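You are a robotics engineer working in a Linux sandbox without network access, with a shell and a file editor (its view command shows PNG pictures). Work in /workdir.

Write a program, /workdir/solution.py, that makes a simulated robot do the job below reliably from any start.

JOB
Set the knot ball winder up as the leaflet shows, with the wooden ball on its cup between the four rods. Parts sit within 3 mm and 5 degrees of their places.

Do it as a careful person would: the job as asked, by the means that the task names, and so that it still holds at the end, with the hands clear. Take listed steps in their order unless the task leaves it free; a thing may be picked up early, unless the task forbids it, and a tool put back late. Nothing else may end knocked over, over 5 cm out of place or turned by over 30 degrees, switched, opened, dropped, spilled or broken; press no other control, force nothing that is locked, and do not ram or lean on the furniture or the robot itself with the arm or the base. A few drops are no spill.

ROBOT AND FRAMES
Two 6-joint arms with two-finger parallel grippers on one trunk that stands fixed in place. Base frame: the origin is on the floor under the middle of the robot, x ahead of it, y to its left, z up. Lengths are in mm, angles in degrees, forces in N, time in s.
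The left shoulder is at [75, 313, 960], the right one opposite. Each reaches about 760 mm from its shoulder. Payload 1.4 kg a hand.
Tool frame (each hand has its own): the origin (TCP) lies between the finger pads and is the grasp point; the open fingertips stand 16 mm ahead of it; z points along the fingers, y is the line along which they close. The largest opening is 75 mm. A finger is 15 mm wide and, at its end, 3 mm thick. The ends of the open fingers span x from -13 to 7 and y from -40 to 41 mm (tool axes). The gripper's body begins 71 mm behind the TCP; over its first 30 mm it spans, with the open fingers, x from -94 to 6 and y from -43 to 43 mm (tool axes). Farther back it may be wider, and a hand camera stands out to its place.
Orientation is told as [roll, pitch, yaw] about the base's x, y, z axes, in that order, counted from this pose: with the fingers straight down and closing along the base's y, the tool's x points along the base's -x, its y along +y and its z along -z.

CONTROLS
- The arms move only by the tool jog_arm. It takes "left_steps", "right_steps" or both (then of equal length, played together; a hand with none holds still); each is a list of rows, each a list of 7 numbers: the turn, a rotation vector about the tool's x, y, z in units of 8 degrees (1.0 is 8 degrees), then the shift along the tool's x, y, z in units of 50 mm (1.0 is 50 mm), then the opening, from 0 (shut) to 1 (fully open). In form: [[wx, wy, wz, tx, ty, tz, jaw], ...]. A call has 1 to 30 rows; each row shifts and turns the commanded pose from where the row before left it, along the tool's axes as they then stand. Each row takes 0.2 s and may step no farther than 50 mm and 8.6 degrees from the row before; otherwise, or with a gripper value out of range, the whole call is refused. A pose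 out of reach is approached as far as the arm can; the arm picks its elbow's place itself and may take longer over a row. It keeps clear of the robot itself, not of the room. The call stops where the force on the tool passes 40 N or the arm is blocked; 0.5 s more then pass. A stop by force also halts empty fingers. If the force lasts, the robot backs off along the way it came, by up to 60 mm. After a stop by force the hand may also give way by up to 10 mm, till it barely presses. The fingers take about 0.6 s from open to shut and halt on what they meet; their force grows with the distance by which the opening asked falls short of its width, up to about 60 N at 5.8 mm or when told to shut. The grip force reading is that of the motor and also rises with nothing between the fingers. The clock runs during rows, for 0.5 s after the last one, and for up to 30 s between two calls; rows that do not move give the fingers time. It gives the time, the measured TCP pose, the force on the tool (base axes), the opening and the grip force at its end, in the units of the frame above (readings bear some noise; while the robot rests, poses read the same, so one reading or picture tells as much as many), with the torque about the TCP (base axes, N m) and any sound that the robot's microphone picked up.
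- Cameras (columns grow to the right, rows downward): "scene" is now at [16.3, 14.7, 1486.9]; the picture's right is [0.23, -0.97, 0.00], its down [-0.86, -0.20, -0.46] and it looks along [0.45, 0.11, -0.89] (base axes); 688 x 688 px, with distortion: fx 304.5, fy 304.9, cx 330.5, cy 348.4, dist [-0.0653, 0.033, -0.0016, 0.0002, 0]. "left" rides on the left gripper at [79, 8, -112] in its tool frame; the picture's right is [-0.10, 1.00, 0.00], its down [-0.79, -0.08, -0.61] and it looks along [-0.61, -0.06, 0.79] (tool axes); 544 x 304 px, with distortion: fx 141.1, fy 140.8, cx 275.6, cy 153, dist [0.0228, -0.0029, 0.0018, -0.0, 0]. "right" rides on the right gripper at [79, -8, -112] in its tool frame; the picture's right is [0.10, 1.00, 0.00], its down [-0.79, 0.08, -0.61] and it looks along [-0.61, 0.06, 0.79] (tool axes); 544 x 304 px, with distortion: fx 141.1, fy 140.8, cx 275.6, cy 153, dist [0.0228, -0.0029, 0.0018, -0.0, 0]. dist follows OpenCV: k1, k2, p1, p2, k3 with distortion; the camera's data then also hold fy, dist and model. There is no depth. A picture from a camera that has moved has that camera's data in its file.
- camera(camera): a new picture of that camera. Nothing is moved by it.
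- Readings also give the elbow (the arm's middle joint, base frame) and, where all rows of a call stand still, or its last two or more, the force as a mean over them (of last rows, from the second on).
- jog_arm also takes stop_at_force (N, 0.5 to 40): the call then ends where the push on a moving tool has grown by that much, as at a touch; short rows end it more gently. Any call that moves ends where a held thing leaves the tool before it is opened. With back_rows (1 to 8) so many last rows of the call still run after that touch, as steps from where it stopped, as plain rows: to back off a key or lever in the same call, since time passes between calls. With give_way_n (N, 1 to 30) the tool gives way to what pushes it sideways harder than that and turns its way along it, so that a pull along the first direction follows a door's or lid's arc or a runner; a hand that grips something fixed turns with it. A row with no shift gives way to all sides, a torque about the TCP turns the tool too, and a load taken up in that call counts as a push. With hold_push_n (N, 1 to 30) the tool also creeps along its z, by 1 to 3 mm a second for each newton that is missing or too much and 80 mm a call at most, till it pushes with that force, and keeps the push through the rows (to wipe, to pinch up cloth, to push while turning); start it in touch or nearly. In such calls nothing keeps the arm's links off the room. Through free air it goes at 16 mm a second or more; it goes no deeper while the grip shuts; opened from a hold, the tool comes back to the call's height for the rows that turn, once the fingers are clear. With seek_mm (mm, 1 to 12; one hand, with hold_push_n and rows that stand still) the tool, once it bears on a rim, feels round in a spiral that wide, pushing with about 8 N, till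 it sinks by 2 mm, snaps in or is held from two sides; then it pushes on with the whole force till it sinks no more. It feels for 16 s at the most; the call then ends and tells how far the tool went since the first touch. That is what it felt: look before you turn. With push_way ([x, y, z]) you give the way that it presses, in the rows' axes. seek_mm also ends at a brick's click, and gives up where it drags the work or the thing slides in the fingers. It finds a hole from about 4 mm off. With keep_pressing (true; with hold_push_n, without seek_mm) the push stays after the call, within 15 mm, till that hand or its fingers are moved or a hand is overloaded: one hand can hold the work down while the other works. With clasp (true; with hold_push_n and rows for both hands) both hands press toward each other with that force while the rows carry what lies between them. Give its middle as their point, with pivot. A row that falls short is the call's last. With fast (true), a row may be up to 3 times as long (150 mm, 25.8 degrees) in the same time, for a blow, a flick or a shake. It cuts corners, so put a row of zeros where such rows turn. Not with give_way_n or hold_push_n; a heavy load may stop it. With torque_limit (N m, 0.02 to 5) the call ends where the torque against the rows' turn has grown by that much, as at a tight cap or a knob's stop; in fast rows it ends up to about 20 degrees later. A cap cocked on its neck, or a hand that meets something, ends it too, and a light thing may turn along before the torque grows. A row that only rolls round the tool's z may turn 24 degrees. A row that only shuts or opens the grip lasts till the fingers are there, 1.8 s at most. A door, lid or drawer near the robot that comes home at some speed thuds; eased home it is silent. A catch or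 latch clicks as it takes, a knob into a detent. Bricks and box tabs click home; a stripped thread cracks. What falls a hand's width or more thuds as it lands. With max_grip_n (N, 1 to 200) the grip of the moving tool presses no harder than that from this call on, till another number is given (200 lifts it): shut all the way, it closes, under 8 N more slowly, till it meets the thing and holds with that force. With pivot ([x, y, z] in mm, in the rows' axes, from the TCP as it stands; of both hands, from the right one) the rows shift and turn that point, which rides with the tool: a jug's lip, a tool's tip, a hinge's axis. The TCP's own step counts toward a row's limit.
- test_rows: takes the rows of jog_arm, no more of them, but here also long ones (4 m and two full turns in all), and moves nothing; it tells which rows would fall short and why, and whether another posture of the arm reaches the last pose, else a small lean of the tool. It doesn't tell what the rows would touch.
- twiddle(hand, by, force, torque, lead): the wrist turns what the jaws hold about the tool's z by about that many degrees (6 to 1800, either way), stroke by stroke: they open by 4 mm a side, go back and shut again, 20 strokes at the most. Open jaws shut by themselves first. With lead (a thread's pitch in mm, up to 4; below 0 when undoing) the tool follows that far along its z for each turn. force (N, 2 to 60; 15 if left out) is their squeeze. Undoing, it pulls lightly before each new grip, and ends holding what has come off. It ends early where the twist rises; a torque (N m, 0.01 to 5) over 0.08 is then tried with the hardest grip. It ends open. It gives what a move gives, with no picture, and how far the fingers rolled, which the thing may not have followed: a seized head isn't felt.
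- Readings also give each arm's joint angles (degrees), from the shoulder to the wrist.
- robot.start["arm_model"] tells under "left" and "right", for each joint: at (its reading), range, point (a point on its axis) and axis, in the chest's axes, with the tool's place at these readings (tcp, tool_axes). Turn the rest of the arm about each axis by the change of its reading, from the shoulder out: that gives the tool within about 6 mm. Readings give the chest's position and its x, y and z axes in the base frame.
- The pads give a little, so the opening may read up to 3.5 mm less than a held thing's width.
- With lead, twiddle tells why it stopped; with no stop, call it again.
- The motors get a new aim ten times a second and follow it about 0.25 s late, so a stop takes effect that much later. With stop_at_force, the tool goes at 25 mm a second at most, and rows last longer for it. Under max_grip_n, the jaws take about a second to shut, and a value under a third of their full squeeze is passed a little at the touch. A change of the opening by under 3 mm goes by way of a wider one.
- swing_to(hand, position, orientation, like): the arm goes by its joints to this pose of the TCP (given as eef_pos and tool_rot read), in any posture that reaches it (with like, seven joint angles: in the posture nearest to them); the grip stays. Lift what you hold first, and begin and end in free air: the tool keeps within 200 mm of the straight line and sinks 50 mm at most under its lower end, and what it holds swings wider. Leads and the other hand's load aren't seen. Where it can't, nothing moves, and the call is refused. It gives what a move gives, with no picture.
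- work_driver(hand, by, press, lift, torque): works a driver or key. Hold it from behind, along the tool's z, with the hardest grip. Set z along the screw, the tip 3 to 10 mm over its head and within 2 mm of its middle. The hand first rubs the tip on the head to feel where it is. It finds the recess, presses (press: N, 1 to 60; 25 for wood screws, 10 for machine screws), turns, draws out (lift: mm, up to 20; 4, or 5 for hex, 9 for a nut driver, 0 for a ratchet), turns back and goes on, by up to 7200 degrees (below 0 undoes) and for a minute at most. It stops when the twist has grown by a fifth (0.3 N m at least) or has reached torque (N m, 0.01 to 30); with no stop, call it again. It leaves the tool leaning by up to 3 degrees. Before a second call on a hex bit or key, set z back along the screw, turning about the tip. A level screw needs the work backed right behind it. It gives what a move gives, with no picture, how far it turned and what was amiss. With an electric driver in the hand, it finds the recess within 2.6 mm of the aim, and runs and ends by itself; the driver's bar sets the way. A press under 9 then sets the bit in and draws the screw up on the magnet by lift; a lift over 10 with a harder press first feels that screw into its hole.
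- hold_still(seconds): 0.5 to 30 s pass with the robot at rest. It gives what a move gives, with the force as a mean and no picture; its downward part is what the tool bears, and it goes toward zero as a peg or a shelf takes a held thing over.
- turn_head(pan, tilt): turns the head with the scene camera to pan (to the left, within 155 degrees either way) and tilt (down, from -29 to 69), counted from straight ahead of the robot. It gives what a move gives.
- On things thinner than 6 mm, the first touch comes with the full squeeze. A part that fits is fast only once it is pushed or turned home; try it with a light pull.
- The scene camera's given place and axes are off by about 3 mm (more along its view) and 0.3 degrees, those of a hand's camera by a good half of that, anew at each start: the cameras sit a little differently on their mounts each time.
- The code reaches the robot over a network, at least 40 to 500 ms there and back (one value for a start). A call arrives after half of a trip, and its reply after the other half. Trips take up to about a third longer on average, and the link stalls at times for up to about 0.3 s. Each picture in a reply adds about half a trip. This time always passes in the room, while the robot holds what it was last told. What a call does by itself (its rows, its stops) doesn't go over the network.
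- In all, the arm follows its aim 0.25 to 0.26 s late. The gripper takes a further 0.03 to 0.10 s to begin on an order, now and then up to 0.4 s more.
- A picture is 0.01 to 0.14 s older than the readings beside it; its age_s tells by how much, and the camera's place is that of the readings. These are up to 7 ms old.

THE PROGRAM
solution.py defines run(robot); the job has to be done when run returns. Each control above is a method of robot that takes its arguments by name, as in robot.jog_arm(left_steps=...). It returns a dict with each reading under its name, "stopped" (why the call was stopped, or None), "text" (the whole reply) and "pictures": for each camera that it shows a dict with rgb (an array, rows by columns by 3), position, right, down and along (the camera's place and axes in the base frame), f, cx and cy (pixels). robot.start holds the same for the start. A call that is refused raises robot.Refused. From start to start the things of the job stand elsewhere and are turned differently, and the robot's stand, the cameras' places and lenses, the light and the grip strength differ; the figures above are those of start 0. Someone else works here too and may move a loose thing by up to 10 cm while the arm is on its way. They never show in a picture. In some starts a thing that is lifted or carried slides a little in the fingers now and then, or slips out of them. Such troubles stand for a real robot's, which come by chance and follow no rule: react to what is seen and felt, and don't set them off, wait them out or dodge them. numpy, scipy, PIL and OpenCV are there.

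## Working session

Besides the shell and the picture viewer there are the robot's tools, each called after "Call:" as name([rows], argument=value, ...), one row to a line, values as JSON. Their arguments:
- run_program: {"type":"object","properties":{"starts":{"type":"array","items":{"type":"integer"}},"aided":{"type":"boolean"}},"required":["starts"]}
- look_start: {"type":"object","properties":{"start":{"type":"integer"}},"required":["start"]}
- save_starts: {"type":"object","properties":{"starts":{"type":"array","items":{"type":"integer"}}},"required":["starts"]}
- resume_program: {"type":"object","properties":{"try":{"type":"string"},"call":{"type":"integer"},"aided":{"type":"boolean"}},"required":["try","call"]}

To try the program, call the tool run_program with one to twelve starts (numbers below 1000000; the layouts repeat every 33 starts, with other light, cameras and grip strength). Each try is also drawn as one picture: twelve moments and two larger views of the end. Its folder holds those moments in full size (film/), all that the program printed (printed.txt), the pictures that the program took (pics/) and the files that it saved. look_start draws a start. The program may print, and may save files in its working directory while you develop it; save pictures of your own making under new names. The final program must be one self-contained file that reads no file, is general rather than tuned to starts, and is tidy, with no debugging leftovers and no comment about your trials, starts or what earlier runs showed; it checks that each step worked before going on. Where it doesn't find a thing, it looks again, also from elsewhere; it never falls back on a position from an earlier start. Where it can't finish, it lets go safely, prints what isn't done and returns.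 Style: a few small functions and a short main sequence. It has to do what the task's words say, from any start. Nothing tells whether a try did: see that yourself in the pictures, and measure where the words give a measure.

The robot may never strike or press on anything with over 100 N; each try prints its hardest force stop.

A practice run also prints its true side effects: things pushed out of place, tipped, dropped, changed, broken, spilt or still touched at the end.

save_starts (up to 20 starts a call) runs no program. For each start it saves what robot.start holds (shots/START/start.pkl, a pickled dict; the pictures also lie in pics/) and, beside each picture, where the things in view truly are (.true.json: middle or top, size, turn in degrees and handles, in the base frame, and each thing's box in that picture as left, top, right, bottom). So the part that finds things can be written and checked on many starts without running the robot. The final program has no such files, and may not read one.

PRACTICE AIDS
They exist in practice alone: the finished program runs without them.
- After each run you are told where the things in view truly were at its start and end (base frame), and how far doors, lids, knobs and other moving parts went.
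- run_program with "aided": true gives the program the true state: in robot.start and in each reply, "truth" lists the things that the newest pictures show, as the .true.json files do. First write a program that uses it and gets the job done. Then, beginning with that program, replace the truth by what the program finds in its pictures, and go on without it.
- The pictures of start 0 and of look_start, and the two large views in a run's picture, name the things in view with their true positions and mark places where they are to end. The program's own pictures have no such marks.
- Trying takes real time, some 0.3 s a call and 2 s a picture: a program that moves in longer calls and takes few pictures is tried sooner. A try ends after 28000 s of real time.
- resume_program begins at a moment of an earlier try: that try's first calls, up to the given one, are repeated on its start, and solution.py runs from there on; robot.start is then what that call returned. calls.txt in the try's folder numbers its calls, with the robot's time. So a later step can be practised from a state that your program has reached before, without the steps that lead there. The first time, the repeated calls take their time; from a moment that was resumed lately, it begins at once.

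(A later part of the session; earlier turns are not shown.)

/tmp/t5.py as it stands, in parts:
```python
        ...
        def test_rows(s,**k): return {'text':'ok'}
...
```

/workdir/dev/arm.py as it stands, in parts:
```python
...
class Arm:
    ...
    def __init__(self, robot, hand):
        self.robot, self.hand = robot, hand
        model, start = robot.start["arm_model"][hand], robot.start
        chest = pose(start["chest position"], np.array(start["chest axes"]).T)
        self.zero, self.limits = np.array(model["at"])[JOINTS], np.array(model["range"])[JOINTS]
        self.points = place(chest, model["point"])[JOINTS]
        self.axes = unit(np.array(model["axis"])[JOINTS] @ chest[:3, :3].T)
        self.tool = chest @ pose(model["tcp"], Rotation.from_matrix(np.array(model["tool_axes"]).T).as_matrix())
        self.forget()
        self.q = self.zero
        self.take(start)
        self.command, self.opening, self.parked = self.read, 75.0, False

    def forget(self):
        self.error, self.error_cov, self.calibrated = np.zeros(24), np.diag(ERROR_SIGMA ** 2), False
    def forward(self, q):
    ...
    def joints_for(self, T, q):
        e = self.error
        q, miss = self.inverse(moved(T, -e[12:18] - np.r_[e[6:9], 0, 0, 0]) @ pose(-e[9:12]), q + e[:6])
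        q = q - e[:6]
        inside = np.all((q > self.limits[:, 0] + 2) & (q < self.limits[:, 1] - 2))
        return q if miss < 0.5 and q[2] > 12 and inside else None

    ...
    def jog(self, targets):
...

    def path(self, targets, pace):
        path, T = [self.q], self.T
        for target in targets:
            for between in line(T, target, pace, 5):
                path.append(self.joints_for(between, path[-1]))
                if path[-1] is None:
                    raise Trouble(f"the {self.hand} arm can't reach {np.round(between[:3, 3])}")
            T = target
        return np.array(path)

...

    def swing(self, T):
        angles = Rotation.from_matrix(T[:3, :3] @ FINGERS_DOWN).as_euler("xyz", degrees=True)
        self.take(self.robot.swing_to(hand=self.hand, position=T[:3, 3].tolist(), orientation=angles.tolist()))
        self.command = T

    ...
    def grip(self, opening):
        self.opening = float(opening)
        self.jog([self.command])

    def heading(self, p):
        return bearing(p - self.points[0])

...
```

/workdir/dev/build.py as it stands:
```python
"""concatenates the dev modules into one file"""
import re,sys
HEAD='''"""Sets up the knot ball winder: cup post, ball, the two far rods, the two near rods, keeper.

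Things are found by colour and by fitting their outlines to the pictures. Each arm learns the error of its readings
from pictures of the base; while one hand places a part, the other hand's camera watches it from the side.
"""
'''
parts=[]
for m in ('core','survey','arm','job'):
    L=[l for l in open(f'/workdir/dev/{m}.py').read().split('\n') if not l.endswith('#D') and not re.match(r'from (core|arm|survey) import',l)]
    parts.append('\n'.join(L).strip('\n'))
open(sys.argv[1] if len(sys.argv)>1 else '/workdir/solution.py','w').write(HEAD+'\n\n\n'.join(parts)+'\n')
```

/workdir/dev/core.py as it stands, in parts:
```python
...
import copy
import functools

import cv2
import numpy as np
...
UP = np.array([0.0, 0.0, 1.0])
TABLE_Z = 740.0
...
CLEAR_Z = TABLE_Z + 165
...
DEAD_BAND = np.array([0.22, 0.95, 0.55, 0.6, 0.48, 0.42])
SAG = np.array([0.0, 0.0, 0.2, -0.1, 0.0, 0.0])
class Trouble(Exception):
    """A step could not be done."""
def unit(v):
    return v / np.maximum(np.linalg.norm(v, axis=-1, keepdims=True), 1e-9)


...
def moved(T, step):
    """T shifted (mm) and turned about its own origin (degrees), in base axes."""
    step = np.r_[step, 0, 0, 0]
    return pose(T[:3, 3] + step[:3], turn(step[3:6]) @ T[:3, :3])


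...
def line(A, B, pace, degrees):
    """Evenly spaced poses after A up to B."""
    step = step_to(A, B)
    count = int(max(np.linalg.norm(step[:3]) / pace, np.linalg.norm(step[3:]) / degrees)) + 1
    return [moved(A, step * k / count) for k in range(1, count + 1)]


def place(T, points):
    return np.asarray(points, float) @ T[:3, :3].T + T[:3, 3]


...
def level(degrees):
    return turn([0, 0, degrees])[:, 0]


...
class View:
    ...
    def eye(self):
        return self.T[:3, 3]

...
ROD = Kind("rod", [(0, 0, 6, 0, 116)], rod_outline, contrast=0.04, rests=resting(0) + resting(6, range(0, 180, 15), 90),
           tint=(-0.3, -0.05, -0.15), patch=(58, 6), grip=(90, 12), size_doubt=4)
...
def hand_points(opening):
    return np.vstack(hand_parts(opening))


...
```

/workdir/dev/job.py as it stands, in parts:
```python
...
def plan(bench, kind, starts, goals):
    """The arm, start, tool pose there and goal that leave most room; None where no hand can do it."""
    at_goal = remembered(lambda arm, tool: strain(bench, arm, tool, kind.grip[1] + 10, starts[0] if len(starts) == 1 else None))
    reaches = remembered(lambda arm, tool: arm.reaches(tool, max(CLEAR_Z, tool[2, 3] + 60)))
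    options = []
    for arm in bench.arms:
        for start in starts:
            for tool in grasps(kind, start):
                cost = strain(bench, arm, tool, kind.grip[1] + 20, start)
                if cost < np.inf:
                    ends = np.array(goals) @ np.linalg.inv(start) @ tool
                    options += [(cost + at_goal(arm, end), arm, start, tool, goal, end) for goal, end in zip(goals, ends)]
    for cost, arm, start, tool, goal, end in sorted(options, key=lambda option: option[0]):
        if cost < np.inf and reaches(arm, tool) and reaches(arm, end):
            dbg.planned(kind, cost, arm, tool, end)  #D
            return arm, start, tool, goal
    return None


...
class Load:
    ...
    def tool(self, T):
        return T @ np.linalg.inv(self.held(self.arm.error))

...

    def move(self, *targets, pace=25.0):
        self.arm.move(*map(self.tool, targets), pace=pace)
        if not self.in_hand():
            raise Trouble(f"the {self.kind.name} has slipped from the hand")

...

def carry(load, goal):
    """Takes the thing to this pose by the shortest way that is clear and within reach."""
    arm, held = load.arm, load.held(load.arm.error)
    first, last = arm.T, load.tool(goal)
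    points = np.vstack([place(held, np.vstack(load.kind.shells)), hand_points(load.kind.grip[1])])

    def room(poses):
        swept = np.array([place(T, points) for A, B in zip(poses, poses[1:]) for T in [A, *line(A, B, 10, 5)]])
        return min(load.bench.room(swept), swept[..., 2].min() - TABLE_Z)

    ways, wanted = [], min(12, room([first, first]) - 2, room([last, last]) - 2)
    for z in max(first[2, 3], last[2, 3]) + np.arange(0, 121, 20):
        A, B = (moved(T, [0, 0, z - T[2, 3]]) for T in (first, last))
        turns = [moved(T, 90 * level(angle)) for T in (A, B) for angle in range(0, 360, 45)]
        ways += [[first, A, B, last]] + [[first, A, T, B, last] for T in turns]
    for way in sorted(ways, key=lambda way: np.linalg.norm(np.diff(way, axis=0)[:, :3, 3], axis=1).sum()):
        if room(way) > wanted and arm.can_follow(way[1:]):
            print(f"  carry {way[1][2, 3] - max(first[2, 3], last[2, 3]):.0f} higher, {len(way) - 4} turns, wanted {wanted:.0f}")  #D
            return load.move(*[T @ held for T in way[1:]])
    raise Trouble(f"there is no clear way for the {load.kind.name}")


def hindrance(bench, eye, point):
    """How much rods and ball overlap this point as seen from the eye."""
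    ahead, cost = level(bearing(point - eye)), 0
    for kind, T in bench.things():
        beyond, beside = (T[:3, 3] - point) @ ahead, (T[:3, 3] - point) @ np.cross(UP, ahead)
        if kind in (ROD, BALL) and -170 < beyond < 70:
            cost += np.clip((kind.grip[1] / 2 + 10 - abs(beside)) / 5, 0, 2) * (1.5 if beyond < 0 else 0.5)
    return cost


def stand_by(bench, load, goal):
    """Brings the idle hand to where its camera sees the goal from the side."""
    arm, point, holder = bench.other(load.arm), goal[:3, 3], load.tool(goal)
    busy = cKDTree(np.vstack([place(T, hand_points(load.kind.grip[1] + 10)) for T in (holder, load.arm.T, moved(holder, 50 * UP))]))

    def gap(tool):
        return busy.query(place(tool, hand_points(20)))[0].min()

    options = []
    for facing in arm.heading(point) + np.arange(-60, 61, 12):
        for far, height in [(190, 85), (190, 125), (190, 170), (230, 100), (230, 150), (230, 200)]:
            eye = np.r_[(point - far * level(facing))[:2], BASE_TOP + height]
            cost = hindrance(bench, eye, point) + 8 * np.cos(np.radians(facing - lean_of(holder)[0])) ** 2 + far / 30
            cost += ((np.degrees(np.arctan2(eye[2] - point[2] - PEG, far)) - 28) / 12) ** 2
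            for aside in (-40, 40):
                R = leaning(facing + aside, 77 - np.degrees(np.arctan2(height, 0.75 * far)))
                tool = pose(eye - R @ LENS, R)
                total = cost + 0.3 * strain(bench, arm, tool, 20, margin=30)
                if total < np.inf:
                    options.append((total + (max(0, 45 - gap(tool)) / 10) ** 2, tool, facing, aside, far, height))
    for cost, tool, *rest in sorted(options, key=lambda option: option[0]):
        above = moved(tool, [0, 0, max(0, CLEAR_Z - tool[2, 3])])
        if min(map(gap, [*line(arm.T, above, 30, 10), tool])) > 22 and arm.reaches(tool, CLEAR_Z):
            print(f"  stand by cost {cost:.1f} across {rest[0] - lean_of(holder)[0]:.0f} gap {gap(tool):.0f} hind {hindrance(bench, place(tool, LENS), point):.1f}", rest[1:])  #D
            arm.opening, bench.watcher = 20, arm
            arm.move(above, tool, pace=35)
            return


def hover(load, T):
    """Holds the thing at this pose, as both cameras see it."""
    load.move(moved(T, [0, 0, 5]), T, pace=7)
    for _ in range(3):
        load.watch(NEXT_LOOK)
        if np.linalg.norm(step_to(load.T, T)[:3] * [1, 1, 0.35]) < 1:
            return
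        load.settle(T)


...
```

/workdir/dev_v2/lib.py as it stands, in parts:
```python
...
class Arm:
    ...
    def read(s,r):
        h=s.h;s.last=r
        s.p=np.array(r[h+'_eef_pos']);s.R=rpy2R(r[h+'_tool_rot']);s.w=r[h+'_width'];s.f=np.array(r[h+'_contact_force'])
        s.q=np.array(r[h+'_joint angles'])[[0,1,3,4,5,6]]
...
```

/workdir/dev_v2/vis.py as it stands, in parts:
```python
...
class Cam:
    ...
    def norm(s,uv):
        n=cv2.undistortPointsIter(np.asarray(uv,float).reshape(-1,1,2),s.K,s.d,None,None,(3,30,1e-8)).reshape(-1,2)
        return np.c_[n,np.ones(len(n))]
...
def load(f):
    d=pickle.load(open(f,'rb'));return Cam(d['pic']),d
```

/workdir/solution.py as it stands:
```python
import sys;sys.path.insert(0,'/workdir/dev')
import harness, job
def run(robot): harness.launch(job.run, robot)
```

```bash
cd /workdir && python3 - <<'E'
import pickle,numpy as np
np.set_printoptions(precision=2,suppress=True,linewidth=200)
D=pickle.load(open('/tmp/fric.pkl','rb'))
X=D['runs/021_start21']['left']
for x in X[(X[:,0]>110)&(X[:,0]<262)]:
    print(int(x[0]),int(x[1]),'dq',(x[8:14]-x[2:8])[:4].round(1),'peak-q',(x[14:20]-x[8:14])[:4],'z',x[-1].round(0),'w',x[-4])
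E
```

```text
112 7 dq [-22.5 -36.9  -2.7  36.5] peak-q [-0.01 -0.06 -1.2   0.97] z 1032.0 w 20.5
118 9 dq [ 18.7  58.5 -27.6 -24.9] peak-q [-0.09  1.57 -1.31  0.64] z 901.0 w 32.5
121 4 dq [-0.3  3.2  4.9 -7.8] peak-q [-0.42  0.97  0.67 -0.9 ] z 860.0 w 32.5
123 6 dq [-0.3  2.   3.4 -5.5] peak-q [-0.38  1.04  0.32 -0.61] z 834.0 w 32.5
126 8 dq [ 0.1 -3.8 -5.9 10. ] peak-q [-0.1  -1.09 -0.91  0.7 ] z 882.0 w 10.8
128 11 dq [ 20.9  10.6 -15.1   4.3] peak-q [ 0.51  0.65  0.76 -1.22] z 873.0 w 10.8
133 5 dq [0.4 0.8 2.1 0.4] peak-q [ 0.44  0.87  0.49 -0.6 ] z 856.0 w 10.8
136 2 dq [ 0.   0.1 -0.1  0.4] peak-q [ 0.39 -0.16 -0.73  0.53] z 855.0 w 10.8
137 2 dq [-0.1 -0.2  0.2 -0.2] peak-q [ 0.44 -0.91 -0.05 -0.47] z 856.0 w 10.8
138 2 dq [ 0.1  0.1 -0.1  0.1] peak-q [ 0.33  0.69 -0.81 -0.11] z 856.0 w 10.8
139 2 dq [ 0.1  0.  -0.1 -0.1] peak-q [ 0.23 -0.5  -0.71 -0.53] z 856.0 w 10.8
142 5 dq [ 0.   0.4  1.3 -1.7] peak-q [ 0.19  1.1   0.3  -0.69] z 848.0 w 10.8
143 4 dq [-0.2 -3.4  8.3 -8.3] peak-q [-0.22 -1.24  0.47 -0.5 ] z 840.0 w 10.8
144 4 dq [-0.  -0.   0.9 -1.1] peak-q [-0.16  1.3   0.43 -0.91] z 836.0 w 10.8
145 4 dq [ 0.1  0.  -0.   0. ] peak-q [-0.03  1.54  0.8  -1.54] z 836.0 w 10.8
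148 2 dq [ 0.1  0.1 -0.2  0.2] peak-q [-0.07 -0.09  0.05 -0.06] z 837.0 w 10.8
150 6 dq [-0.1 -2.7 -3.6  6.5] peak-q [ 0.07 -0.84 -1.31  0.96] z 870.0 w 21.7
155 3 dq [-0.  -1.6 -4.3  6.1] peak-q [ 0.04 -0.9  -1.25  0.94] z 899.0 w 21.7
156 11 dq [-39.5 -64.   34.6  22.9] peak-q [-0.2  -0.34 -0.64  0.6 ] z 1037.0 w 21.7
160 10 dq [ 22.4  57.6 -21.8 -39.7] peak-q [ 0.33  1.   -0.66 -1.09] z 898.0 w 31.6
163 4 dq [-0.2  3.   5.2 -8.6] peak-q [ 0.17  1.3   0.27 -0.68] z 858.0 w 31.6
165 6 dq [ 0.3  2.5  2.4 -4.8] peak-q [ 0.04  1.14  0.53 -1.02] z 833.0 w 31.6
168 8 dq [-0.1 -4.8 -4.6  9.7] peak-q [ 0.1  -0.7  -1.51  0.93] z 880.0 w 10.5
170 9 dq [16.7  1.1 -1.  10.3] peak-q [ 0.22  1.15 -0.23 -0.38] z 873.0 w 10.8
175 5 dq [-0.3  1.6  0.8 -1.2] peak-q [-0.31  1.14  0.23 -0.89] z 855.0 w 10.8
178 2 dq [-0.   0.   0.  -0.2] peak-q [-0.34  1.09 -0.91 -0.69] z 855.0 w 10.8
179 2 dq [ 0.1  0.1  0.  -0.1] peak-q [-0.38  1.03 -0.94 -0.6 ] z 854.0 w 10.5
180 2 dq [-0.  0. -0. -0.] peak-q [-0.33  1.03 -0.95 -0.58] z 854.0 w 10.5
181 2 dq [-0.   0.  -0.1  0.1] peak-q [-0.3   1.01 -0.89 -0.64] z 854.0 w 10.5
184 2 dq [-0.1 -0.   0.  -0.2] peak-q [-0.23  0.12 -0.71 -0.52] z 854.0 w 10.5
185 2 dq [ 0.1 -0.   0.1 -0.1] peak-q [-0.03  0.62 -0.96  0.09] z 854.0 w 10.5
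186 2 dq [-0.1  0.  -0.   0.2] peak-q [-0.2   1.04 -0.93  0.62] z 854.0 w 10.5
187 2 dq [ 0.   0.  -0.  -0.1] peak-q [ 0.22  1.02 -0.9  -0.5 ] z 854.0 w 10.5
190 2 dq [ 0.2  0.   0.1 -0.1] peak-q [-0.02 -0.26  0.17 -0.67] z 853.0 w 10.5
191 2 dq [-0.1 -0.   0.1 -0.3] peak-q [-0.29 -0.73 -0.91 -0.4 ] z 854.0 w 10.5
192 2 dq [-0.1 -0.  -0.1  0.2] peak-q [-0.13 -0.35 -0.87  0.59] z 854.0 w 10.5
193 2 dq [ 0.2 -0.   0.  -0.1] peak-q [ 0.12  0.38 -0.89 -0.5 ] z 854.0 w 10.5
194 5 dq [-0.1  0.7  1.2 -2. ] peak-q [-0.18  1.23  0.11 -0.46] z 845.0 w 10.5
195 4 dq [ 2.2  0.5  1.2 -1.8] peak-q [ 0.23  1.19  0.01 -0.28] z 839.0 w 10.5
196 4 dq [ 0.2  0.3  0.4 -0.9] peak-q [ 0.05  1.46  0.12 -0.55] z 836.0 w 10.5
197 4 dq [-0.1 -0.   0.1 -0.2] peak-q [-0.24  1.85  0.3  -1.  ] z 836.0 w 10.5
200 2 dq [-0.1  0.  -0.1  0.2] peak-q [ 0.09 -0.03 -0.06 -0.08] z 836.0 w 10.5
202 6 dq [ 0.  -3.2 -3.4  6.9] peak-q [-0.04 -0.8  -1.21  0.76] z 870.0 w 21.7
207 3 dq [-0.  -2.2 -3.7  6.1] peak-q [ 0.05 -0.78 -1.21  0.81] z 899.0 w 21.7
208 10 dq [-41.  -57.2  23.   26.8] peak-q [-0.07 -0.15 -0.81  0.56] z 1036.0 w 21.7
212 10 dq [ 13.3  58.7 -23.2 -39.5] peak-q [ 0.47  1.3  -1.21 -0.75] z 897.0 w 31.6
215 4 dq [ 0.2  3.3  4.7 -8.3] peak-q [ 0.26  1.23  0.41 -0.88] z 857.0 w 31.6
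217 6 dq [-0.1  2.5  2.4 -4.9] peak-q [ 0.    1.21  0.51 -1.04] z 832.0 w 31.6
220 8 dq [-0.1 -4.6 -4.4  9.4] peak-q [ 0.07 -0.81 -1.67  1.18] z 878.0 w 10.5
222 24 dq [24.7  1.4 -2.7 18. ] peak-q [ 0.35  1.1  -0.21 -0.51] z 874.0 w 10.5
228 5 dq [ 0.2  0.6  3.2 -4.4] peak-q [ 0.18  1.07 -0.2  -0.43] z 853.0 w 10.5
231 2 dq [ 0.   0.  -0.1 -0.1] peak-q [ 0.25  0.28 -1.1  -0.36] z 854.0 w 10.5
232 2 dq [-0.  0.  0.  0.] peak-q [ 0.2   0.58 -1.12  0.24] z 854.0 w 10.5
233 2 dq [ 0.1  0.1 -0.2  0.2] peak-q [ 0.18  0.73 -0.97  0.33] z 854.0 w 10.5
234 2 dq [-0.1 -0.1 -0.  -0.3] peak-q [-0.19 -0.45 -0.98 -0.37] z 855.0 w 10.5
237 2 dq [-0.1  0.  -0.   0.5] peak-q [ 0.03  0.19 -1.09  0.48] z 854.0 w 10.5
238 2 dq [ 0.2 -0.  -0.  -0.3] peak-q [ 0.11  0.21 -1.08 -0.41] z 854.0 w 10.5
239 2 dq [-0.3 -0.   0.   0.4] peak-q [-0.08  0.8  -1.1   0.42] z 855.0 w 10.5
240 2 dq [ 0.1  0.1 -0.  -0.1] peak-q [ 0.25  0.99 -1.09 -0.63] z 854.0 w 10.5
243 2 dq [-0.1  0.  -0.1 -0. ] peak-q [-0.19  0.86 -1.12  0.23] z 855.0 w 10.5
244 2 dq [ 0.  0. -0.  0.] peak-q [ 0.22  1.06 -1.12  0.42] z 855.0 w 10.5
245 2 dq [ 0.1 -0.   0.  -0.1] peak-q [-0.15  1.11 -1.17  0.31] z 855.0 w 10.5
246 2 dq [-0.2  0.  -0.   0.2] peak-q [-0.19  1.11 -1.17  0.62] z 855.0 w 10.5
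247 5 dq [ 0.1  0.1  0.7 -0.8] peak-q [ 0.13  1.84  0.37 -1.72] z 851.0 w 10.5
248 4 dq [ 0.1 -0.9 -0.3  1.6] peak-q [ 0.3  -0.77 -1.32  0.68] z 858.0 w 10.5
249 3 dq [-0.2  0.3 -0.1 -0.7] peak-q [-0.17  1.68 -0.28 -0.58] z 858.0 w 10.5
252 2 dq [-0.2  0.1 -0.  -0.4] peak-q [-0.23  1.41 -0.93 -0.71] z 857.0 w 10.5
253 2 dq [ 0.  0.  0. -0.] peak-q [-0.03  1.42 -0.97 -0.65] z 857.0 w 10.5
254 2 dq [-0.   0.3  0.  -0.1] peak-q [-0.21  1.15 -1.01 -0.55] z 855.0 w 10.5
255 2 dq [ 0.1 -0.   0.1 -0.3] peak-q [ 0.14  1.2  -1.12 -0.22] z 855.0 w 10.5
258 6 dq [ 0.2  0.1  0.8 -0.9] peak-q [-0.18  1.99  0.14 -1.15] z 851.0 w 10.8
259 4 dq [ 0.  -1.3 -0.   1.4] peak-q [ 0.41 -0.38 -1.54  0.74] z 859.0 w 10.8
260 3 dq [-0.2  0.8 -0.2 -0.4] peak-q [-0.15  1.65 -0.7  -0.23] z 855.0 w 10.8
```

```bash
cd /workdir && cat > dev/slides.py <<'E'
import re,glob,sys,numpy as np
for f in sorted(glob.glob(f'/workdir/runs/{sys.argv[1]}/out.txt')):
    step=''
    for l in open(f):
        if l.startswith('STEP'):step=l[5:-1]
        if ' watch ' in l:
            V=[np.array(v.split(),float) for v in re.findall(r'\[([^\]]*)\]',l)]
            if any(np.abs(v[:3]).max()>3 or (len(v)>3 and np.abs(v[3:]).max()>4.5) for v in V[:2]) or (len(V)>2 and np.abs(V[2]).max()>2):
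                print(f.split('/')[-2][4:],step,re.sub(r' +',' ',l.strip())[:170])
E
python3 dev/slides.py '02[01]_*' | head -40; dev/lg 021_start17 4 | grep -B5 -A12 Trouble; dev/lg 021_start18 4 | grep -B5 -A7 Trouble
```

```text
start14 keeper #370 watch b0.77/64 b0.81/79 side 0.52/74 [ 1.4 -1.8 1.2 -0.5 -1. ] own 0.71/74 [-3.1 1.1 -0.1 0.5 0.4] err [ 0.6 -0.9 1.3] tilt 0/1
start15 cup post #39 watch b0.89/133 b0.83/146 side 0.85/20 [-1.1 3.2 2. 1. -0.7] own 0.79/38 [-1. -0.9 0.4 0.3 -0.8] err [-0.3 0.3 0.3] tilt 3/4
start18 ball #85 watch b0.89/122 b0.85/128 side 0.54/19 [ 0.6 1.3 -1.2 0.3 -0.2] own 0.96/25 [-0.2 0.2 0.4 0. 0. ] err [ 1.7 2.3 -1.5] tilt 0/77
start18 ball #88 watch b0.90/121 b0.84/120 side 0.50/17 [ 0.2 0.3 -0.4 0.1 -0.1] own 0.93/24 [ 0. -0.1 0. -0. -0. ] err [ 2.6 1.9 -2.2] tilt 0/77
start18 ball #91 watch b0.91/120 b0.82/120 side 0.52/16 [-0. 0. -0.1 0. -0. ] own 0.93/25 [ 0.2 -0.1 0.2 -0. -0. ] err [ 2. 2.1 -2.2] tilt 0/77
start18 rod #129 watch b0.87/132 b0.94/106 side 0.63/40 [0. 0.1 0.1 0.1 0. ] own 0.76/19 [-0.2 -0.2 -0. -0.1 0.1] err [ 0.4 0.7 -2.5] tilt 6/6
start18 rod #140 watch b0.88/117 b0.91/97 side 0.76/26 [-0.3 0.2 0. 0.1 0.1] own 0.87/8 [-0. -0. -0. 0. -0.] err [ 0.3 0.1 -2.4] tilt 2/2
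start23 rod #151 watch b0.87/78 b0.88/109 side 0.81/41 [ 1.8 -2.9 -3.1 -1.7 -0.4] own 0.70/42 [-0.4 3.3 0.7 2. 0.4] err [ 0.1 1.3 -1.1] tilt 1/1
== /workdir/runs/021_start17/out.txt
STEP cup post
 plan cup post left cost 1.7 pick 3/25 R325 put -0/25 R440
 #23 locate cup post 0.89/44 [0.7 0.1 0 0 ] err [1.7 1.7 0 ] tilt 0/0
 #25 locate cup post 0.00/46 [0 0 0 0] err [55.7 43.7 13 ] tilt 0/79
Trouble: the cup post isn't where it was
STEP cup post
 plan cup post left cost 16.3 pick 69/-15 R308 put -0/64 R437
 #35 locate cup post 0.86/50 [-0.8 0.5 0 -1.3] err [0.8 2.2 -0.1] tilt 79/79
 #37 locate cup post 0.87/50 [0.5 -0.1 0 0.3] err [1.2 2.2 -0.1] tilt 79/79
 #39 locate cup post 0.93/50 [0 -0.3 -0.1 0.1] err [1.2 1.9 -0.2] tilt 79/79
 #41 locate cup post 0.86/50 [0.2 -0.1 0 0.1] err [1.4 1.9 -0.2] tilt 79/79
 #46 gripped 20.7 [-1.3 0.1 0.7]
 carry 0 higher, 0 turns, wanted 12
 stand by cost 7.0 across 95 gap 67 hind 0.0 [-40, 190, 125]
 #53 watch b0.58/51 b0.93/152 side 0.80/26 [-1.3 0.4 -1.9 0.5 0.5] own 0.87/38 [0.6 0.9 -0.7 -1.2 0.9] err [-0.2 -0.4 0.1] tilt 2/3
 #56 watch b0.63/47 b0.94/140 side 0.79/23 [-0.1 0.3 0.2 0.4 0.4] own 0.92/38 [0 -0.1 0.2 -0.2 0.1] err [-0.2 -0.9 0.8] tilt 1/1
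 #62 watch b0.65/45 b0.92/132 side 0.81/21 [-0.3 0.4 0.2 0.3 0.3] own 0.93/38 [-0.1 -0.3 0.1 -0.1 0 ] err [0.1 -1 0.3] tilt 1/1
 #275 inspect rod 0.66/52 [-0.2 0 -0.7] 0.81/43 [-0.1 -0.2 -0.6] err [-0.1 -0.1 0 ] tilt 0/0
STEP keeper
 plan keeper right cost 7.2 pick 31/25 R324 put -3/25 R451
 #284 locate keeper 0.75/92 [2 -0.7 -0.9 0.2] err [2.6 0 -1 ] tilt 0/0
 #286 locate keeper 0.04/92 [-0.4 2.3 0.2 -0.4] err [31.2 54.3 -0.8] tilt 0/0
Trouble: the keeper isn't where it was
STEP keeper
 plan keeper right cost 7.5 pick 39/25 R283 put -3/25 R451
 #296 locate keeper 0.77/92 [0.7 0.5 -0.8 0.2] err [3.6 -1.1 -0.8] tilt 0/0
 #298 locate keeper 0.72/92 [-0.9 -0.5 -0.3 -0.3] err [2.6 -1.6 -1.2] tilt 0/0
 #300 locate keeper 0.75/92 [0.1 0.4 0 0 ] err [2.7 -1.3 -1.2] tilt 0/0
 #302 locate keeper 0.79/82 [1.3 -0.6 -0.6 -0.1] err [2 -1.9 -1.8] tilt 0/0
 #305 gripped 14.5 [1.5 -0.6 2.6]
```

```bash
cd /workdir && cat > dev/ed.py <<'E'
class F:
    def __init__(s,p): s.p='/workdir/dev/'+p; s.s=open(s.p).read()
    def sub(s,a,b):
        assert s.s.count(a)==1,(s.s.count(a),a); s.s=s.s.replace(a,b); open(s.p,'w').write(s.s)
    def between(s,a,b,new):
        i=s.s.index(a); j=s.s.index(b,i) if b else len(s.s); s.s=s.s[:i]+new+s.s[j:]; open(s.p,'w').write(s.s)
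E
cd dev && python3 - <<'E'
from ed import F
a=F('arm.py')
a.sub('''        self.command, self.opening, self.parked = self.read, 75.0, False
''','''        self.command, self.opening, self.parked = self.read, 75.0, False
        self.band, self.sag = DEAD_BAND, SAG
''')
a.between('    def path(','    def swing(','''    def path(self, targets, pace, degrees):
        path, T = [self.q], self.T
        for target in targets:
            for between in line(T, target, pace, degrees):
                path.append(self.joints_for(between, path[-1]))
                if path[-1] is None:
                    raise Trouble(f"the {self.hand} arm can't reach {np.round(between[:3, 3])}")
            T = target
        return np.array(path)

    def can_follow(self, targets):
        try:
            path = self.path(targets, 100, 20)
        except Trouble:
            return False
        rows = self.rows([self.forward(q)[0] for q in path[1:][-30:]])
        return "short" not in self.robot.test_rows(**{self.hand + "_steps": rows})["text"]

    def reaches(self, T, top):
        """Whether the arm can come down from this height to this pose, with some to spare."""
        above, out = moved(T, [0, 0, max(top - T[2, 3], 0)]), 12 * level(self.heading(T[:3, 3]))
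        return self.can_follow([moved(above, out), moved(T, out), moved(T, -out - 5 * UP)])

    def move(self, *targets, pace=25.0, urge=6.0, learn=False):
        """Straight lines through true poses; each joint's aim leads it by its friction, which it can learn in free air."""
        path = self.path(targets, pace, 5)
        lead, aims = np.zeros(6), []
        for q, dq in zip(path[1:], np.diff(path, axis=0)):
            lead = np.clip(lead + urge * dq, -self.band, self.band)
            aims.append(q + lead - self.sag)
        aims.append(path[-1] - self.sag + 0.5 * lead)
        self.jog([self.forward(q)[0] for q in aims])
        if learn:
            way = np.trunc(lead / self.band)
            late = 0.25 * np.abs(way) * np.clip(path[-1] - self.q, -0.6, 0.6)
            self.band = np.clip(self.band + way * late, 0.6 * DEAD_BAND, 2 * DEAD_BAND)
            self.sag = np.clip(self.sag - late, -1, 1)

    def settle(self, T, point, tolerance):
        """Nudges the tool till this point of it stands over its place at T."""
        for attempt in range(4):
            miss = place(T, point) - place(self.T, point)
            if np.linalg.norm(miss * [1, 1, 0.35]) < tolerance:
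                break
            self.move(T, urge=6.0 + 4 * attempt, learn=True)
        print("    settle", attempt, place(T, point) - place(self.T, point), self.band * 10, self.sag * 10)  #D

''')
j=F('job.py')
j.between('def carry(','def hindrance(','''def carry(load, goal):
    """Takes the thing to this pose by the shortest way that is clear and within reach."""
    arm, held = load.arm, load.held(load.arm.error)
    points = np.vstack([place(held, np.vstack(load.kind.shells)), hand_points(load.kind.grip[1])])

    def room(A, B):
        swept = np.array([place(T, points) for T in [A, *line(A, B, 10, 5)]])
        return min(load.bench.room(swept), swept[..., 2].min() - TABLE_Z)

    ends, sides = [arm.T, load.tool(goal)], [0 * UP] + [80 * level(angle) for angle in range(0, 360, 45)]
    stops = [moved(T, side + z * UP) for T in ends for side in sides for z in range(0, 121, 30)]
    stops = ends + [T for T in stops if arm.joints_for(moved(T, 10 * level(arm.heading(T[:3, 3]))), arm.q) is not None]
    wanted = min(15, *(room(T, T) - 2 for T in ends))
    way = shortest_way(stops, lambda A, B: room(A, B) > wanted)
    if not way or not arm.can_follow(way):
        raise Trouble(f"there is no clear way for the {load.kind.name}")
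    print(f"  carry wanted {wanted:.0f}", *[T[:3, 3].round() for T in [ends[0], *way]])  #D
    load.move(*[T @ held for T in way for _ in range(2)])


''')
j.sub('def carry(','''def shortest_way(stops, clear):
    """The stops after the first on the shortest chain of clear lines to the second."""
    points = np.array(stops)[:, :3, 3]
    lengths = np.linalg.norm(points[:, None] - points, axis=2) + 20
    queue, reached = [(0, length, [0, k]) for k, length in enumerate(lengths[0]) if k == 1], {0}
    queue = sorted((length + lengths[k, 1] * (k != 1), length, [0, k]) for k, length in enumerate(lengths[0]))
    while queue:
        _, so_far, way = heapq.heappop(queue)
        if way[-1] not in reached and clear(stops[way[-2]], stops[way[-1]]):
            if way[-1] == 1:
                return [stops[k] for k in way[1:]]
            reached.add(way[-1])
            for k, length in enumerate(so_far + lengths[way[-1]]):
                heapq.heappush(queue, (length + lengths[k, 1] * (k != 1), length, way + [k]))
    return None


def carry(''')
j.between('def shortest_way(','def carry(','''def shortest_way(stops, clear):
    """The stops after the first on the shortest chain of clear lines to the second."""
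    points = np.array(stops)[:, :3, 3]
    lengths = np.linalg.norm(points[:, None] - points, axis=2) + 20 * (1 - np.eye(len(stops)))
    queue, reached = [(0, 0, [0])], set()
    while queue:
        _, so_far, way = heapq.heappop(queue)
        if way[-1] not in reached and (len(way) == 1 or clear(stops[way[-2]], stops[way[-1]])):
            if way[-1] == 1:
                return [stops[k] for k in way[1:]]
            reached.add(way[-1])
            for k, length in enumerate(so_far + lengths[way[-1]]):
                heapq.heappush(queue, (length + lengths[k, 1], length, way + [k]))
    return None


''')
j.sub('max(CLEAR_Z, tool[2, 3] + 60)','max(CLEAR_Z, tool[2, 3] + (100 if kind is ROD else 60))')
j.sub('''    def move(self, *targets, pace=25.0):
        self.arm.move(*map(self.tool, targets), pace=pace)''','''    def move(self, *targets, **manner):
        self.arm.move(*map(self.tool, targets), **manner)''')
j.sub("load.move(moved(T, [0, 0, 5]), T, pace=7)","load.move(moved(T, [0, 0, 5]), T, pace=7, learn=True)")
j.sub('''> 22 and arm.reaches(tool, CLEAR_Z):''','''> 22 and arm.can_follow([above, tool, closer]):''')
j.sub('''        above = moved(tool, [0, 0, max(0, CLEAR_Z - tool[2, 3])])
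''','''        above = moved(tool, [0, 0, max(0, CLEAR_Z - tool[2, 3])])
        closer = moved(tool, 20 * unit((holder - tool)[:3, 3] * [1, 1, 0]))
''')
c=F('core.py')
c.sub('import functools\n','import functools\nimport heapq\n')
E
cd .. && python3 dev/rp.py runs/021_start13 40 | tail -3
```

```text
     #39 obs left cup post 0.86/39 [-1.  -1.2  0.4 -0.4 -0.3 -0.1]
   #39 watch b0.86/147 b0.94/151 side 0.85/19 [ 1.8 -0.8  0.8  0.2 -0.6] own 0.86/39 [-1.  -1.2  0.4 -0.4 -0.3] err [ 0.2 -0.1  0.6] tilt 0/1
diverged at 41: camera
```

Call:
run_program(starts=[13,19,21,26,27,28,29,30], aided=true)

```text
start 13: the program ran to its end; ended at 603 s after 438 calls; force stops 0; side effects: none; picture: runs/022_start13/film.png
truly, at the start (base frame, mm): winding rod middle [510.0, 186.0, 805.0], turned -100.0 degrees; winding rod middle [502.0, 139.0, 805.0], turned -100.0 degrees; winding rod middle [463.0, 194.0, 805.0], turned -100.0 degrees; winding rod middle [455.0, 147.0, 805.0], turned -100.0 degrees; cup post middle [495.0, -105.0, 761.0], turned -164.0 degrees; wooden ball middle [392.0, -239.0, 767.0], turned -85.0 degrees; keeper plate middle [480.0, -180.0, 753.0], turned -27.0 degrees; cord end fuser cord middle [379.0, 641.0, 760.0]; ball rest middle [392.0, -239.0, 746.0], turned -85.0 degrees; fuser plunger middle [230.0, 800.0, 886.0], slid to -0.0 (shut 0.0, open 22.0); cord end fuser middle [300.0, 800.0, 813.0], turned 180.0 degrees; rod block middle [459.0, 170.0, 751.0], turned -100.0 degrees; fuser power key middle [375.0, 830.0, 792.0], slid to -0.0 (shut 0.0, open 2.0)
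truly, at the end (base frame, mm): winding rod middle [427.0, -18.0, 805.0], turned -128.0 degrees; winding rod middle [427.0, -53.0, 805.0], turned -101.0 degrees; winding rod middle [463.0, -53.0, 805.0], turned -116.0 degrees; winding rod middle [463.0, -17.0, 805.0], turned -78.0 degrees; cup post middle [445.0, -35.0, 768.0], turned -144.0 degrees; wooden ball middle [445.0, -35.0, 806.0], turned -66.0 degrees; keeper plate middle [445.0, -36.0, 861.0], turned 0.0 degrees; ball rest middle [392.0, -241.0, 746.0], turned -85.0 degrees; rod block middle [459.0, 169.0, 751.0], turned -100.0 degrees
truly, parts that move: fuser plunger slides from 0 (shut) to 22 (open) mm: -0 at the start, -0 to -0 on the way, -0 at the end; fuser power key slides from 0 (shut) to 2 (open) mm: -0 at the start, -0 to -0 on the way, -0 at the end
real 611s cpu 118s

start 19: the program ran to its end; ended at 602 s after 533 calls; force stops 0; side effects: none; picture: runs/022_start19/film.png
truly, at the start (base frame, mm): winding rod middle [496.0, 118.0, 805.0], turned -84.0 degrees; winding rod middle [501.0, 71.0, 805.0], turned -84.0 degrees; winding rod middle [448.0, 113.0, 805.0], turned -84.0 degrees; winding rod middle [453.0, 66.0, 805.0], turned -84.0 degrees; cup post middle [502.0, 180.0, 761.0], turned -110.0 degrees; wooden ball middle [474.0, -344.0, 759.0], turned 152.0 degrees; keeper plate middle [420.0, -197.0, 753.0], turned 111.0 degrees; cord end fuser plug middle [430.0, 503.0, 830.0], turned 180.0 degrees; fuser plunger middle [280.0, 750.0, 886.0], slid to -0.0 (shut 0.0, open 22.0); rod block middle [451.0, 89.0, 751.0], turned -84.0 degrees; cord end fuser cord middle [429.0, 591.0, 760.0]; ball rest middle [555.0, -235.0, 746.0], turned -90.0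 degrees; cord end fuser middle [350.0, 750.0, 813.0], turned 180.0 degrees; fuser power key middle [425.0, 780.0, 792.0], slid to -0.0 (shut 0.0, open 2.0)
truly, at the end (base frame, mm): winding rod middle [477.0, -67.0, 805.0], turned -99.0 degrees; winding rod middle [477.0, -103.0, 805.0], turned -96.0 degrees; winding rod middle [513.0, -67.0, 805.0], turned -100.0 degrees; winding rod middle [513.0, -103.0, 805.0], turned -147.0 degrees; cup post middle [495.0, -85.0, 768.0], turned -145.0 degrees; wooden ball middle [495.0, -85.0, 806.0], turned -168.0 degrees; keeper plate middle [495.0, -85.0, 861.0], turned 91.0 degrees; rod block middle [450.0, 89.0, 751.0], turned -84.0 degrees; ball rest middle [555.0, -235.0, 746.0], turned -90.0 degrees
truly, parts that move: fuser plunger slides from 0 (shut) to 22 (open) mm: -0 at the start, -0 to -0 on the way, -0 at the end; fuser power key slides from 0 (shut) to 2 (open) mm: -0 at the start, -0 to -0 on the way, -0 at the end
real 620s cpu 111s

start 21: the program ran to its end; ended at 587 s after 298 calls; force stops 0; side effects: none; picture: runs/022_start21/film.png
truly, at the start (base frame, mm): winding rod middle [522.0, 180.0, 805.0], turned -67.0 degrees; winding rod middle [540.0, 136.0, 805.0], turned -67.0 degrees; winding rod middle [478.0, 162.0, 805.0], turned -67.0 degrees; winding rod middle [496.0, 117.0, 805.0], turned -67.0 degrees; cup post middle [562.0, 31.0, 761.0], turned 81.0 degrees; wooden ball middle [553.0, -23.0, 759.0], turned -82.0 degrees; keeper plate middle [333.0, -113.0, 753.0], turned 159.0 degrees; ball rest middle [455.0, -135.0, 746.0], turned -90.0 degrees; rod block middle [487.0, 140.0, 751.0], turned -67.0 degrees; leaflet middle [719.0, 62.0, 873.0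], turned -86.0 degrees
truly, at the end (base frame, mm): winding rod middle [377.0, -3.0, 805.0], turned -150.0 degrees; winding rod middle [377.0, 33.0, 805.0], turned -91.0 degrees; winding rod middle [413.0, -3.0, 805.0], turned -100.0 degrees; winding rod middle [413.0, 33.0, 805.0], turned -41.0 degrees; cup post middle [395.0, 15.0, 768.0], turned 62.0 degrees; wooden ball middle [395.0, 15.0, 806.0], turned -72.0 degrees; keeper plate middle [395.0, 15.0, 861.0], turned 179.0 degrees; ball rest middle [455.0, -135.0, 746.0], turned -90.0 degrees; rod block middle [485.0, 140.0, 751.0], turned -67.0 degrees
real 563s cpu 114s

start 26: the program ran to its end; ended at 497 s after 371 calls; force stops 0; side effects: none; picture: runs/022_start26/film.png
truly, at the start (base frame, mm): winding rod middle [558.0, 126.0, 805.0], turned -107.0 degrees; winding rod middle [543.0, 80.0, 805.0], turned -107.0 degrees; winding rod middle [512.0, 140.0, 805.0], turned -107.0 degrees; winding rod middle [497.0, 94.0, 805.0], turned -107.0 degrees; cup post middle [553.0, -26.0, 761.0], turned -26.0 degrees; wooden ball middle [557.0, -143.0, 767.0], turned -61.0 degrees; keeper plate middle [476.0, -367.0, 753.0], turned 159.0 degrees; cord end fuser plug middle [380.0, 503.0, 830.0], turned 180.0 degrees; cord end fuser cord middle [379.0, 591.0, 760.0]; cord end fuser middle [300.0, 750.0, 813.0], turned 180.0 degrees; ball rest middle [557.0, -143.0, 746.0], turned -61.0 degrees; fuser power key middle [375.0, 780.0, 792.0], slid to -0.0 (shut 0.0, open 2.0); rod block middle [505.0, 117.0, 751.0], turned -107.0 degrees
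truly, at the end (base frame, mm): winding rod middle [427.0, -67.0, 805.0], turned -122.0 degrees; winding rod middle [427.0, -103.0, 805.0], turned -110.0 degrees; winding rod middle [463.0, -103.0, 805.0], turned -148.0 degrees; winding rod middle [463.0, -67.0, 805.0], turned -130.0 degrees; cup post middle [445.0, -85.0, 768.0], turned -26.0 degrees; wooden ball middle [445.0, -85.0, 806.0], turned -49.0 degrees; keeper plate middle [445.0, -85.0, 861.0], turned 179.0 degrees; rod block middle [503.0, 117.0, 751.0], turned -107.0 degrees; cord end fuser cord middle [379.0, 591.0, 760.0]
truly, parts that move: fuser power key slides from 0 (shut) to 2 (open) mm: -0 at the start, -0 to -0 on the way, -0 at the end
real 524s cpu 116s

start 27: the program ran to its end; ended at 414 s after 332 calls; force stops 0; side effects: none; picture: runs/022_start27/film.png
truly, at the start (base frame, mm): winding rod middle [476.0, 181.0, 805.0], turned -95.0 degrees; winding rod middle [472.0, 133.0, 805.0], turned -95.0 degrees; winding rod middle [428.0, 185.0, 805.0], turned -95.0 degrees; winding rod middle [424.0, 137.0, 805.0], turned -95.0 degrees; cup post middle [399.0, 313.0, 761.0], turned -157.0 degrees; wooden ball middle [485.0, -113.0, 767.0], turned -112.0 degrees; keeper plate middle [587.0, 116.0, 753.0], turned 180.0 degrees; rod block middle [426.0, 161.0, 751.0], turned -95.0 degrees; ball rest middle [485.0, -113.0, 746.0], turned -112.0 degrees
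truly, at the end (base frame, mm): winding rod middle [427.0, 33.0, 805.0], turned -120.0 degrees; winding rod middle [427.0, -3.0, 805.0], turned -106.0 degrees; winding rod middle [463.0, -3.0, 805.0], turned -121.0 degrees; winding rod middle [463.0, 33.0, 805.0], turned -129.0 degrees; cup post middle [445.0, 15.0, 768.0], turned 159.0 degrees; wooden ball middle [445.0, 15.0, 806.0], turned -92.0 degrees; keeper plate middle [445.0, 15.0, 861.0], turned -180.0 degrees; rod block middle [426.0, 160.0, 751.0], turned -95.0 degrees; ball rest middle [485.0, -113.0, 746.0], turned -112.0 degrees
real 473s cpu 103s

start 28: the program ran to its end; ended at 448 s after 310 calls; force stops 0; side effects: none; picture: runs/022_start28/film.png
truly, at the start (base frame, mm): winding rod middle [478.0, 157.0, 805.0], turned -84.0 degrees; winding rod middle [483.0, 109.0, 805.0], turned -84.0 degrees; winding rod middle [430.0, 152.0, 805.0], turned -84.0 degrees; winding rod middle [435.0, 104.0, 805.0], turned -84.0 degrees; cup post middle [493.0, 253.0, 761.0], turned 44.0 degrees; wooden ball middle [407.0, -263.0, 759.0], turned -51.0 degrees; keeper plate middle [334.0, -179.0, 753.0], turned 86.0 degrees; rod block middle [433.0, 128.0, 751.0], turned -84.0 degrees; ball rest middle [455.0, -185.0, 746.0], turned -90.0 degrees; cord end fuser cord middle [329.0, 641.0, 760.0]
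truly, at the end (base frame, mm): winding rod middle [377.0, -17.0, 805.0], turned -110.0 degrees; winding rod middle [377.0, -53.0, 805.0], turned -90.0 degrees; winding rod middle [413.0, -53.0, 805.0], turned -110.0 degrees; winding rod middle [413.0, -17.0, 805.0], turned -110.0 degrees; cup post middle [395.0, -35.0, 768.0], turned 11.0 degrees; wooden ball middle [395.0, -35.0, 806.0], turned -21.0 degrees; keeper plate middle [395.0, -35.0, 861.0], turned 90.0 degrees; rod block middle [431.0, 128.0, 751.0], turned -84.0 degrees; ball rest middle [455.0, -185.0, 746.0], turned -90.0 degrees
real 504s cpu 129s

start 29: the program ran to its end; ended at 469 s after 510 calls; force stops 0; side effects: none; picture: runs/022_start29/film.png
truly, at the start (base frame, mm): winding rod middle [545.0, 217.0, 805.0], turned -68.0 degrees; winding rod middle [563.0, 172.0, 805.0], turned -68.0 degrees; winding rod middle [501.0, 199.0, 805.0], turned -68.0 degrees; winding rod middle [519.0, 154.0, 805.0], turned -68.0 degrees; cup post middle [459.0, 65.0, 761.0], turned -31.0 degrees; wooden ball middle [522.0, -250.0, 759.0], turned -177.0 degrees; keeper plate middle [673.0, 19.0, 753.0], turned -72.0 degrees; rod block middle [510.0, 176.0, 751.0], turned -68.0 degrees; ball rest middle [605.0, -185.0, 746.0], turned -90.0 degrees
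truly, at the end (base frame, mm): winding rod middle [527.0, -53.0, 805.0], turned -70.0 degrees; winding rod middle [527.0, -17.0, 805.0], turned -80.0 degrees; winding rod middle [563.0, -53.0, 805.0], turned -100.0 degrees; winding rod middle [563.0, -17.0, 805.0], turned -51.0 degrees; cup post middle [545.0, -35.0, 768.0], turned -43.0 degrees; wooden ball middle [545.0, -35.0, 806.0], turned -157.0 degrees; keeper plate middle [545.0, -35.0, 861.0], turned -90.0 degrees; rod block middle [508.0, 177.0, 751.0], turned -68.0 degrees
real 502s cpu 100s

start 30: the program ran to its end; ended at 463 s after 363 calls; force stops 0; side effects: none; picture: runs/022_start30/film.png
truly, at the start (base frame, mm): winding rod middle [500.0, 124.0, 805.0], turned -123.0 degrees; winding rod middle [474.0, 84.0, 805.0], turned -123.0 degrees; winding rod middle [460.0, 150.0, 805.0], turned -123.0 degrees; winding rod middle [434.0, 109.0, 805.0], turned -123.0 degrees; cup post middle [514.0, 4.0, 761.0], turned -6.0 degrees; wooden ball middle [455.0, -272.0, 759.0], turned 129.0 degrees; keeper plate middle [391.0, -180.0, 753.0], turned 76.0 degrees; ball rest middle [505.0, -185.0, 746.0], turned -90.0 degrees; rod block middle [447.0, 130.0, 751.0], turned -123.0 degrees; leaflet middle [694.0, 11.0, 873.0], turned -80.0 degrees
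truly, at the end (base frame, mm): winding rod middle [427.0, -17.0, 805.0], turned -140.0 degrees; winding rod middle [463.0, -17.0, 805.0], turned -150.0 degrees; winding rod middle [427.0, -53.0, 805.0], turned -130.0 degrees; winding rod middle [463.0, -53.0, 805.0], turned -141.0 degrees; cup post middle [445.0, -35.0, 768.0], turned 23.0 degrees; wooden ball middle [445.0, -35.0, 806.0], turned 160.0 degrees; keeper plate middle [445.0, -35.0, 861.0], turned 90.0 degrees; rod block middle [446.0, 129.0, 751.0], turned -123.0 degrees; ball rest middle [505.0, -185.0, 746.0], turned -90.0 degrees
real 497s cpu 103s
```

```bash
cd /workdir; cat > dev/stat.sh <<'E'
#!/bin/bash
for f in /workdir/runs/$1/out.txt; do echo "$(basename $(dirname $f)): pecks $(awk '/ peck /{for(i=1;i<=NF;i++)if($i=="peck")n=$(i+1)+1} /^STEP|^The|^Not/{if(n)printf "%d ",n;n=0}' $f)| $(grep -E '^Trouble|REFUSED|Error|^Not' $f | cut -c1-70 | tr '\n' ';')"; done
E
chmod +x dev/stat.sh; dev/stat.sh '022_*'; python3 dev/slides.py '022_*' | cut -c1-175 | head -20; cp -r dev dev_v3; python3 dev/build.py && python3 -c "import solution" && grep -n "dbg\|#D" solution.py
```

```text
022_start13: pecks 8 2 1 1 1 1 | 
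022_start19: pecks 4 6 1 1 1 1 | 
022_start21: pecks 2 2 1 1 1 1 | 
022_start26: pecks 1 1 1 1 1 2 | 
022_start27: pecks 1 1 3 1 1 1 | 
022_start28: pecks 2 1 1 1 1 1 | 
022_start29: pecks 1 1 1 1 1 1 | 
022_start30: pecks 2 1 4 1 1 1 | 
start13 cup post #37 watch b0.86/147 b0.88/152 side 0.62/31 [-0.1 -3. -6.6 -0.5 0.8] own 0.45/39 [ 2. 2.3 -1.9 0.5 -0.5] err [-0.1 0.3 5.1] tilt 1/1
start13 cup post #40 watch b0.84/137 b0.93/139 side 0.54/28 [ 0.1 -0.2 -0.2 -0.2 -0.2] own 0.50/38 [ 0.1 0.2 -0.1 -0.1 0.2] err [-0.4 -0.4 5.4] tilt 0/2
start13 cup post #43 watch b0.85/132 b0.95/132 side 0.53/27 [ 0.2 -0.2 -0.1 -0.1 -0.2] own 0.50/37 [ 0. -0. 0.4 -0. -0. ] err [-0.4 0.4 5.6] tilt 0/1
start13 cup post #48 watch b0.84/124 b0.94/125 side 0.59/16 [-0. 0. -0. 0. 0.] own 0.40/30 [-0. -0. -0. -0. 0.] err [ 0.3 -0. 5.7] tilt 0/1
start13 cup post #52 watch b0.85/135 b0.95/133 side 0.48/28 [-0.1 0.1 -0.1 0. 0. ] own 0.50/38 [-0.3 -0.3 0.4 -0.2 0.1] err [ 0.3 -0.1 5.9] tilt 0/1
start13 cup post #56 watch b0.83/126 b0.93/123 side 0.53/18 [-0.2 0.1 -0. 0. 0. ] own 0.40/31 [ 0.2 0.2 -0. -0. 0. ] err [ 0.5 -0.3 6.1] tilt 0/1
start13 cup post #60 watch b0.84/138 b0.93/139 side 0.53/26 [-0.1 -0. -0.2 0.1 0.1] own 0.49/38 [-0. -0. 0.1 0. -0.1] err [ 0. -0.3 6.1] tilt 0/1
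start13 cup post #65 watch b0.82/126 b0.94/124 side 0.53/18 [-0.1 0. -0.1 -0. -0. ] own 0.41/30 [ 0. 0.1 -0.2 0. 0. ] err [-0.3 -0.2 6. ] tilt 0/0
start13 cup post #69 watch b0.85/134 b0.94/132 side 0.59/26 [-0.2 0.1 -0.1 0.2 0.3] own 0.53/37 [ 0.1 0.1 0.2 -0. -0. ] err [0. 0.2 6.5] tilt 0/0
start13 cup post #74 watch b0.84/132 b0.94/132 side 0.58/26 [ 0.2 -0.2 -0.2 -0.1 -0. ] own 0.48/36 [ 0.1 0.1 0.3 -0. -0. ] err [-0.4 0.1 5.2] tilt 0/0
start13 cup post #79 watch b0.82/126 b0.94/122 side 0.60/18 [ 0. -0.1 -0.1 -0. -0. ] own 0.40/29 [ 0.1 0.1 -0. 0. -0. ] err [ 0.5 -0.5 6. ] tilt 0/1
start13 cup post #83 watch b0.86/138 b0.93/137 side 0.55/27 [-0.1 -0. -0.2 0.1 0.1] own 0.46/39 [-0. 0. -0.1 -0. 0. ] err [-0.2 0. 6.3] tilt 0/1
start13 cup post #88 watch b0.84/135 b0.94/129 side 0.53/27 [-0.3 0.2 -0.1 0.2 0.3] own 0.52/38 [ 0. -0. 0.3 0. -0. ] err [-0.1 -0.3 6.5] tilt 1/0
start13 cup post #91 watch b0.84/135 b0.94/129 side 0.58/26 [-0.1 -0. -0.1 -0. -0. ] own 0.51/37 [ 0.1 0.1 0.1 -0. -0. ] err [-0.1 0.3 6.3] tilt 0/0
start13 cup post #95 watch b0.82/127 b0.95/125 side 0.69/16 [-0.3 0.1 -0.1 0.1 0.1] own 0.43/30 [-0.1 -0.1 0.1 0. 0. ] err [0.4 0.4 6.2] tilt 0/0
start13 cup post #98 watch b0.85/138 b0.93/139 side 0.91/40 [-0.7 -1.8 -5.4 -0.5 0.2] own 0.88/46 [ 1.1 1.3 -1.1 0.1 -0.2] err [ 0.4 0.2 -0.4] tilt 1/0
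start13 rod #282 watch b0.92/101 b0.94/119 side 0.71/6 [-1.5 -0.1 0.9 0. 0. ] own 0.89/27 [-0.4 0.1 -0.4 0. 0.4] err [ 2.3 0.1 -0.5] tilt 5/5
start19 rod #308 watch b0.91/102 b0.87/118 side 0.87/18 [-1.3 2.1 -1.5 1.2 0.7] own 0.83/21 [ 0.4 -2. -0.3 -0.9 -0.1] err [ 0.8 -0.4 -2.5] tilt 6/5
start19 rod #408 watch b0.87/94 b0.87/94 side 0.81/42 [-0.2 1.7 -3.8 0.5 1. ] own 0.74/43 [ 2.1 -2.4 -2.5 -0.7 -0.6] err [ 1. -0. -0.2] tilt 1/0
start27 rod #223 watch b0.85/95 b0.74/93 side 0.75/43 [-1.1 2.3 -3.7 1.1 0.8] own 0.83/43 [ 1.8 -1.7 -2.4 -1.2 -1.3] err [ 0.3 -0.7 0.8] tilt 1/1
```

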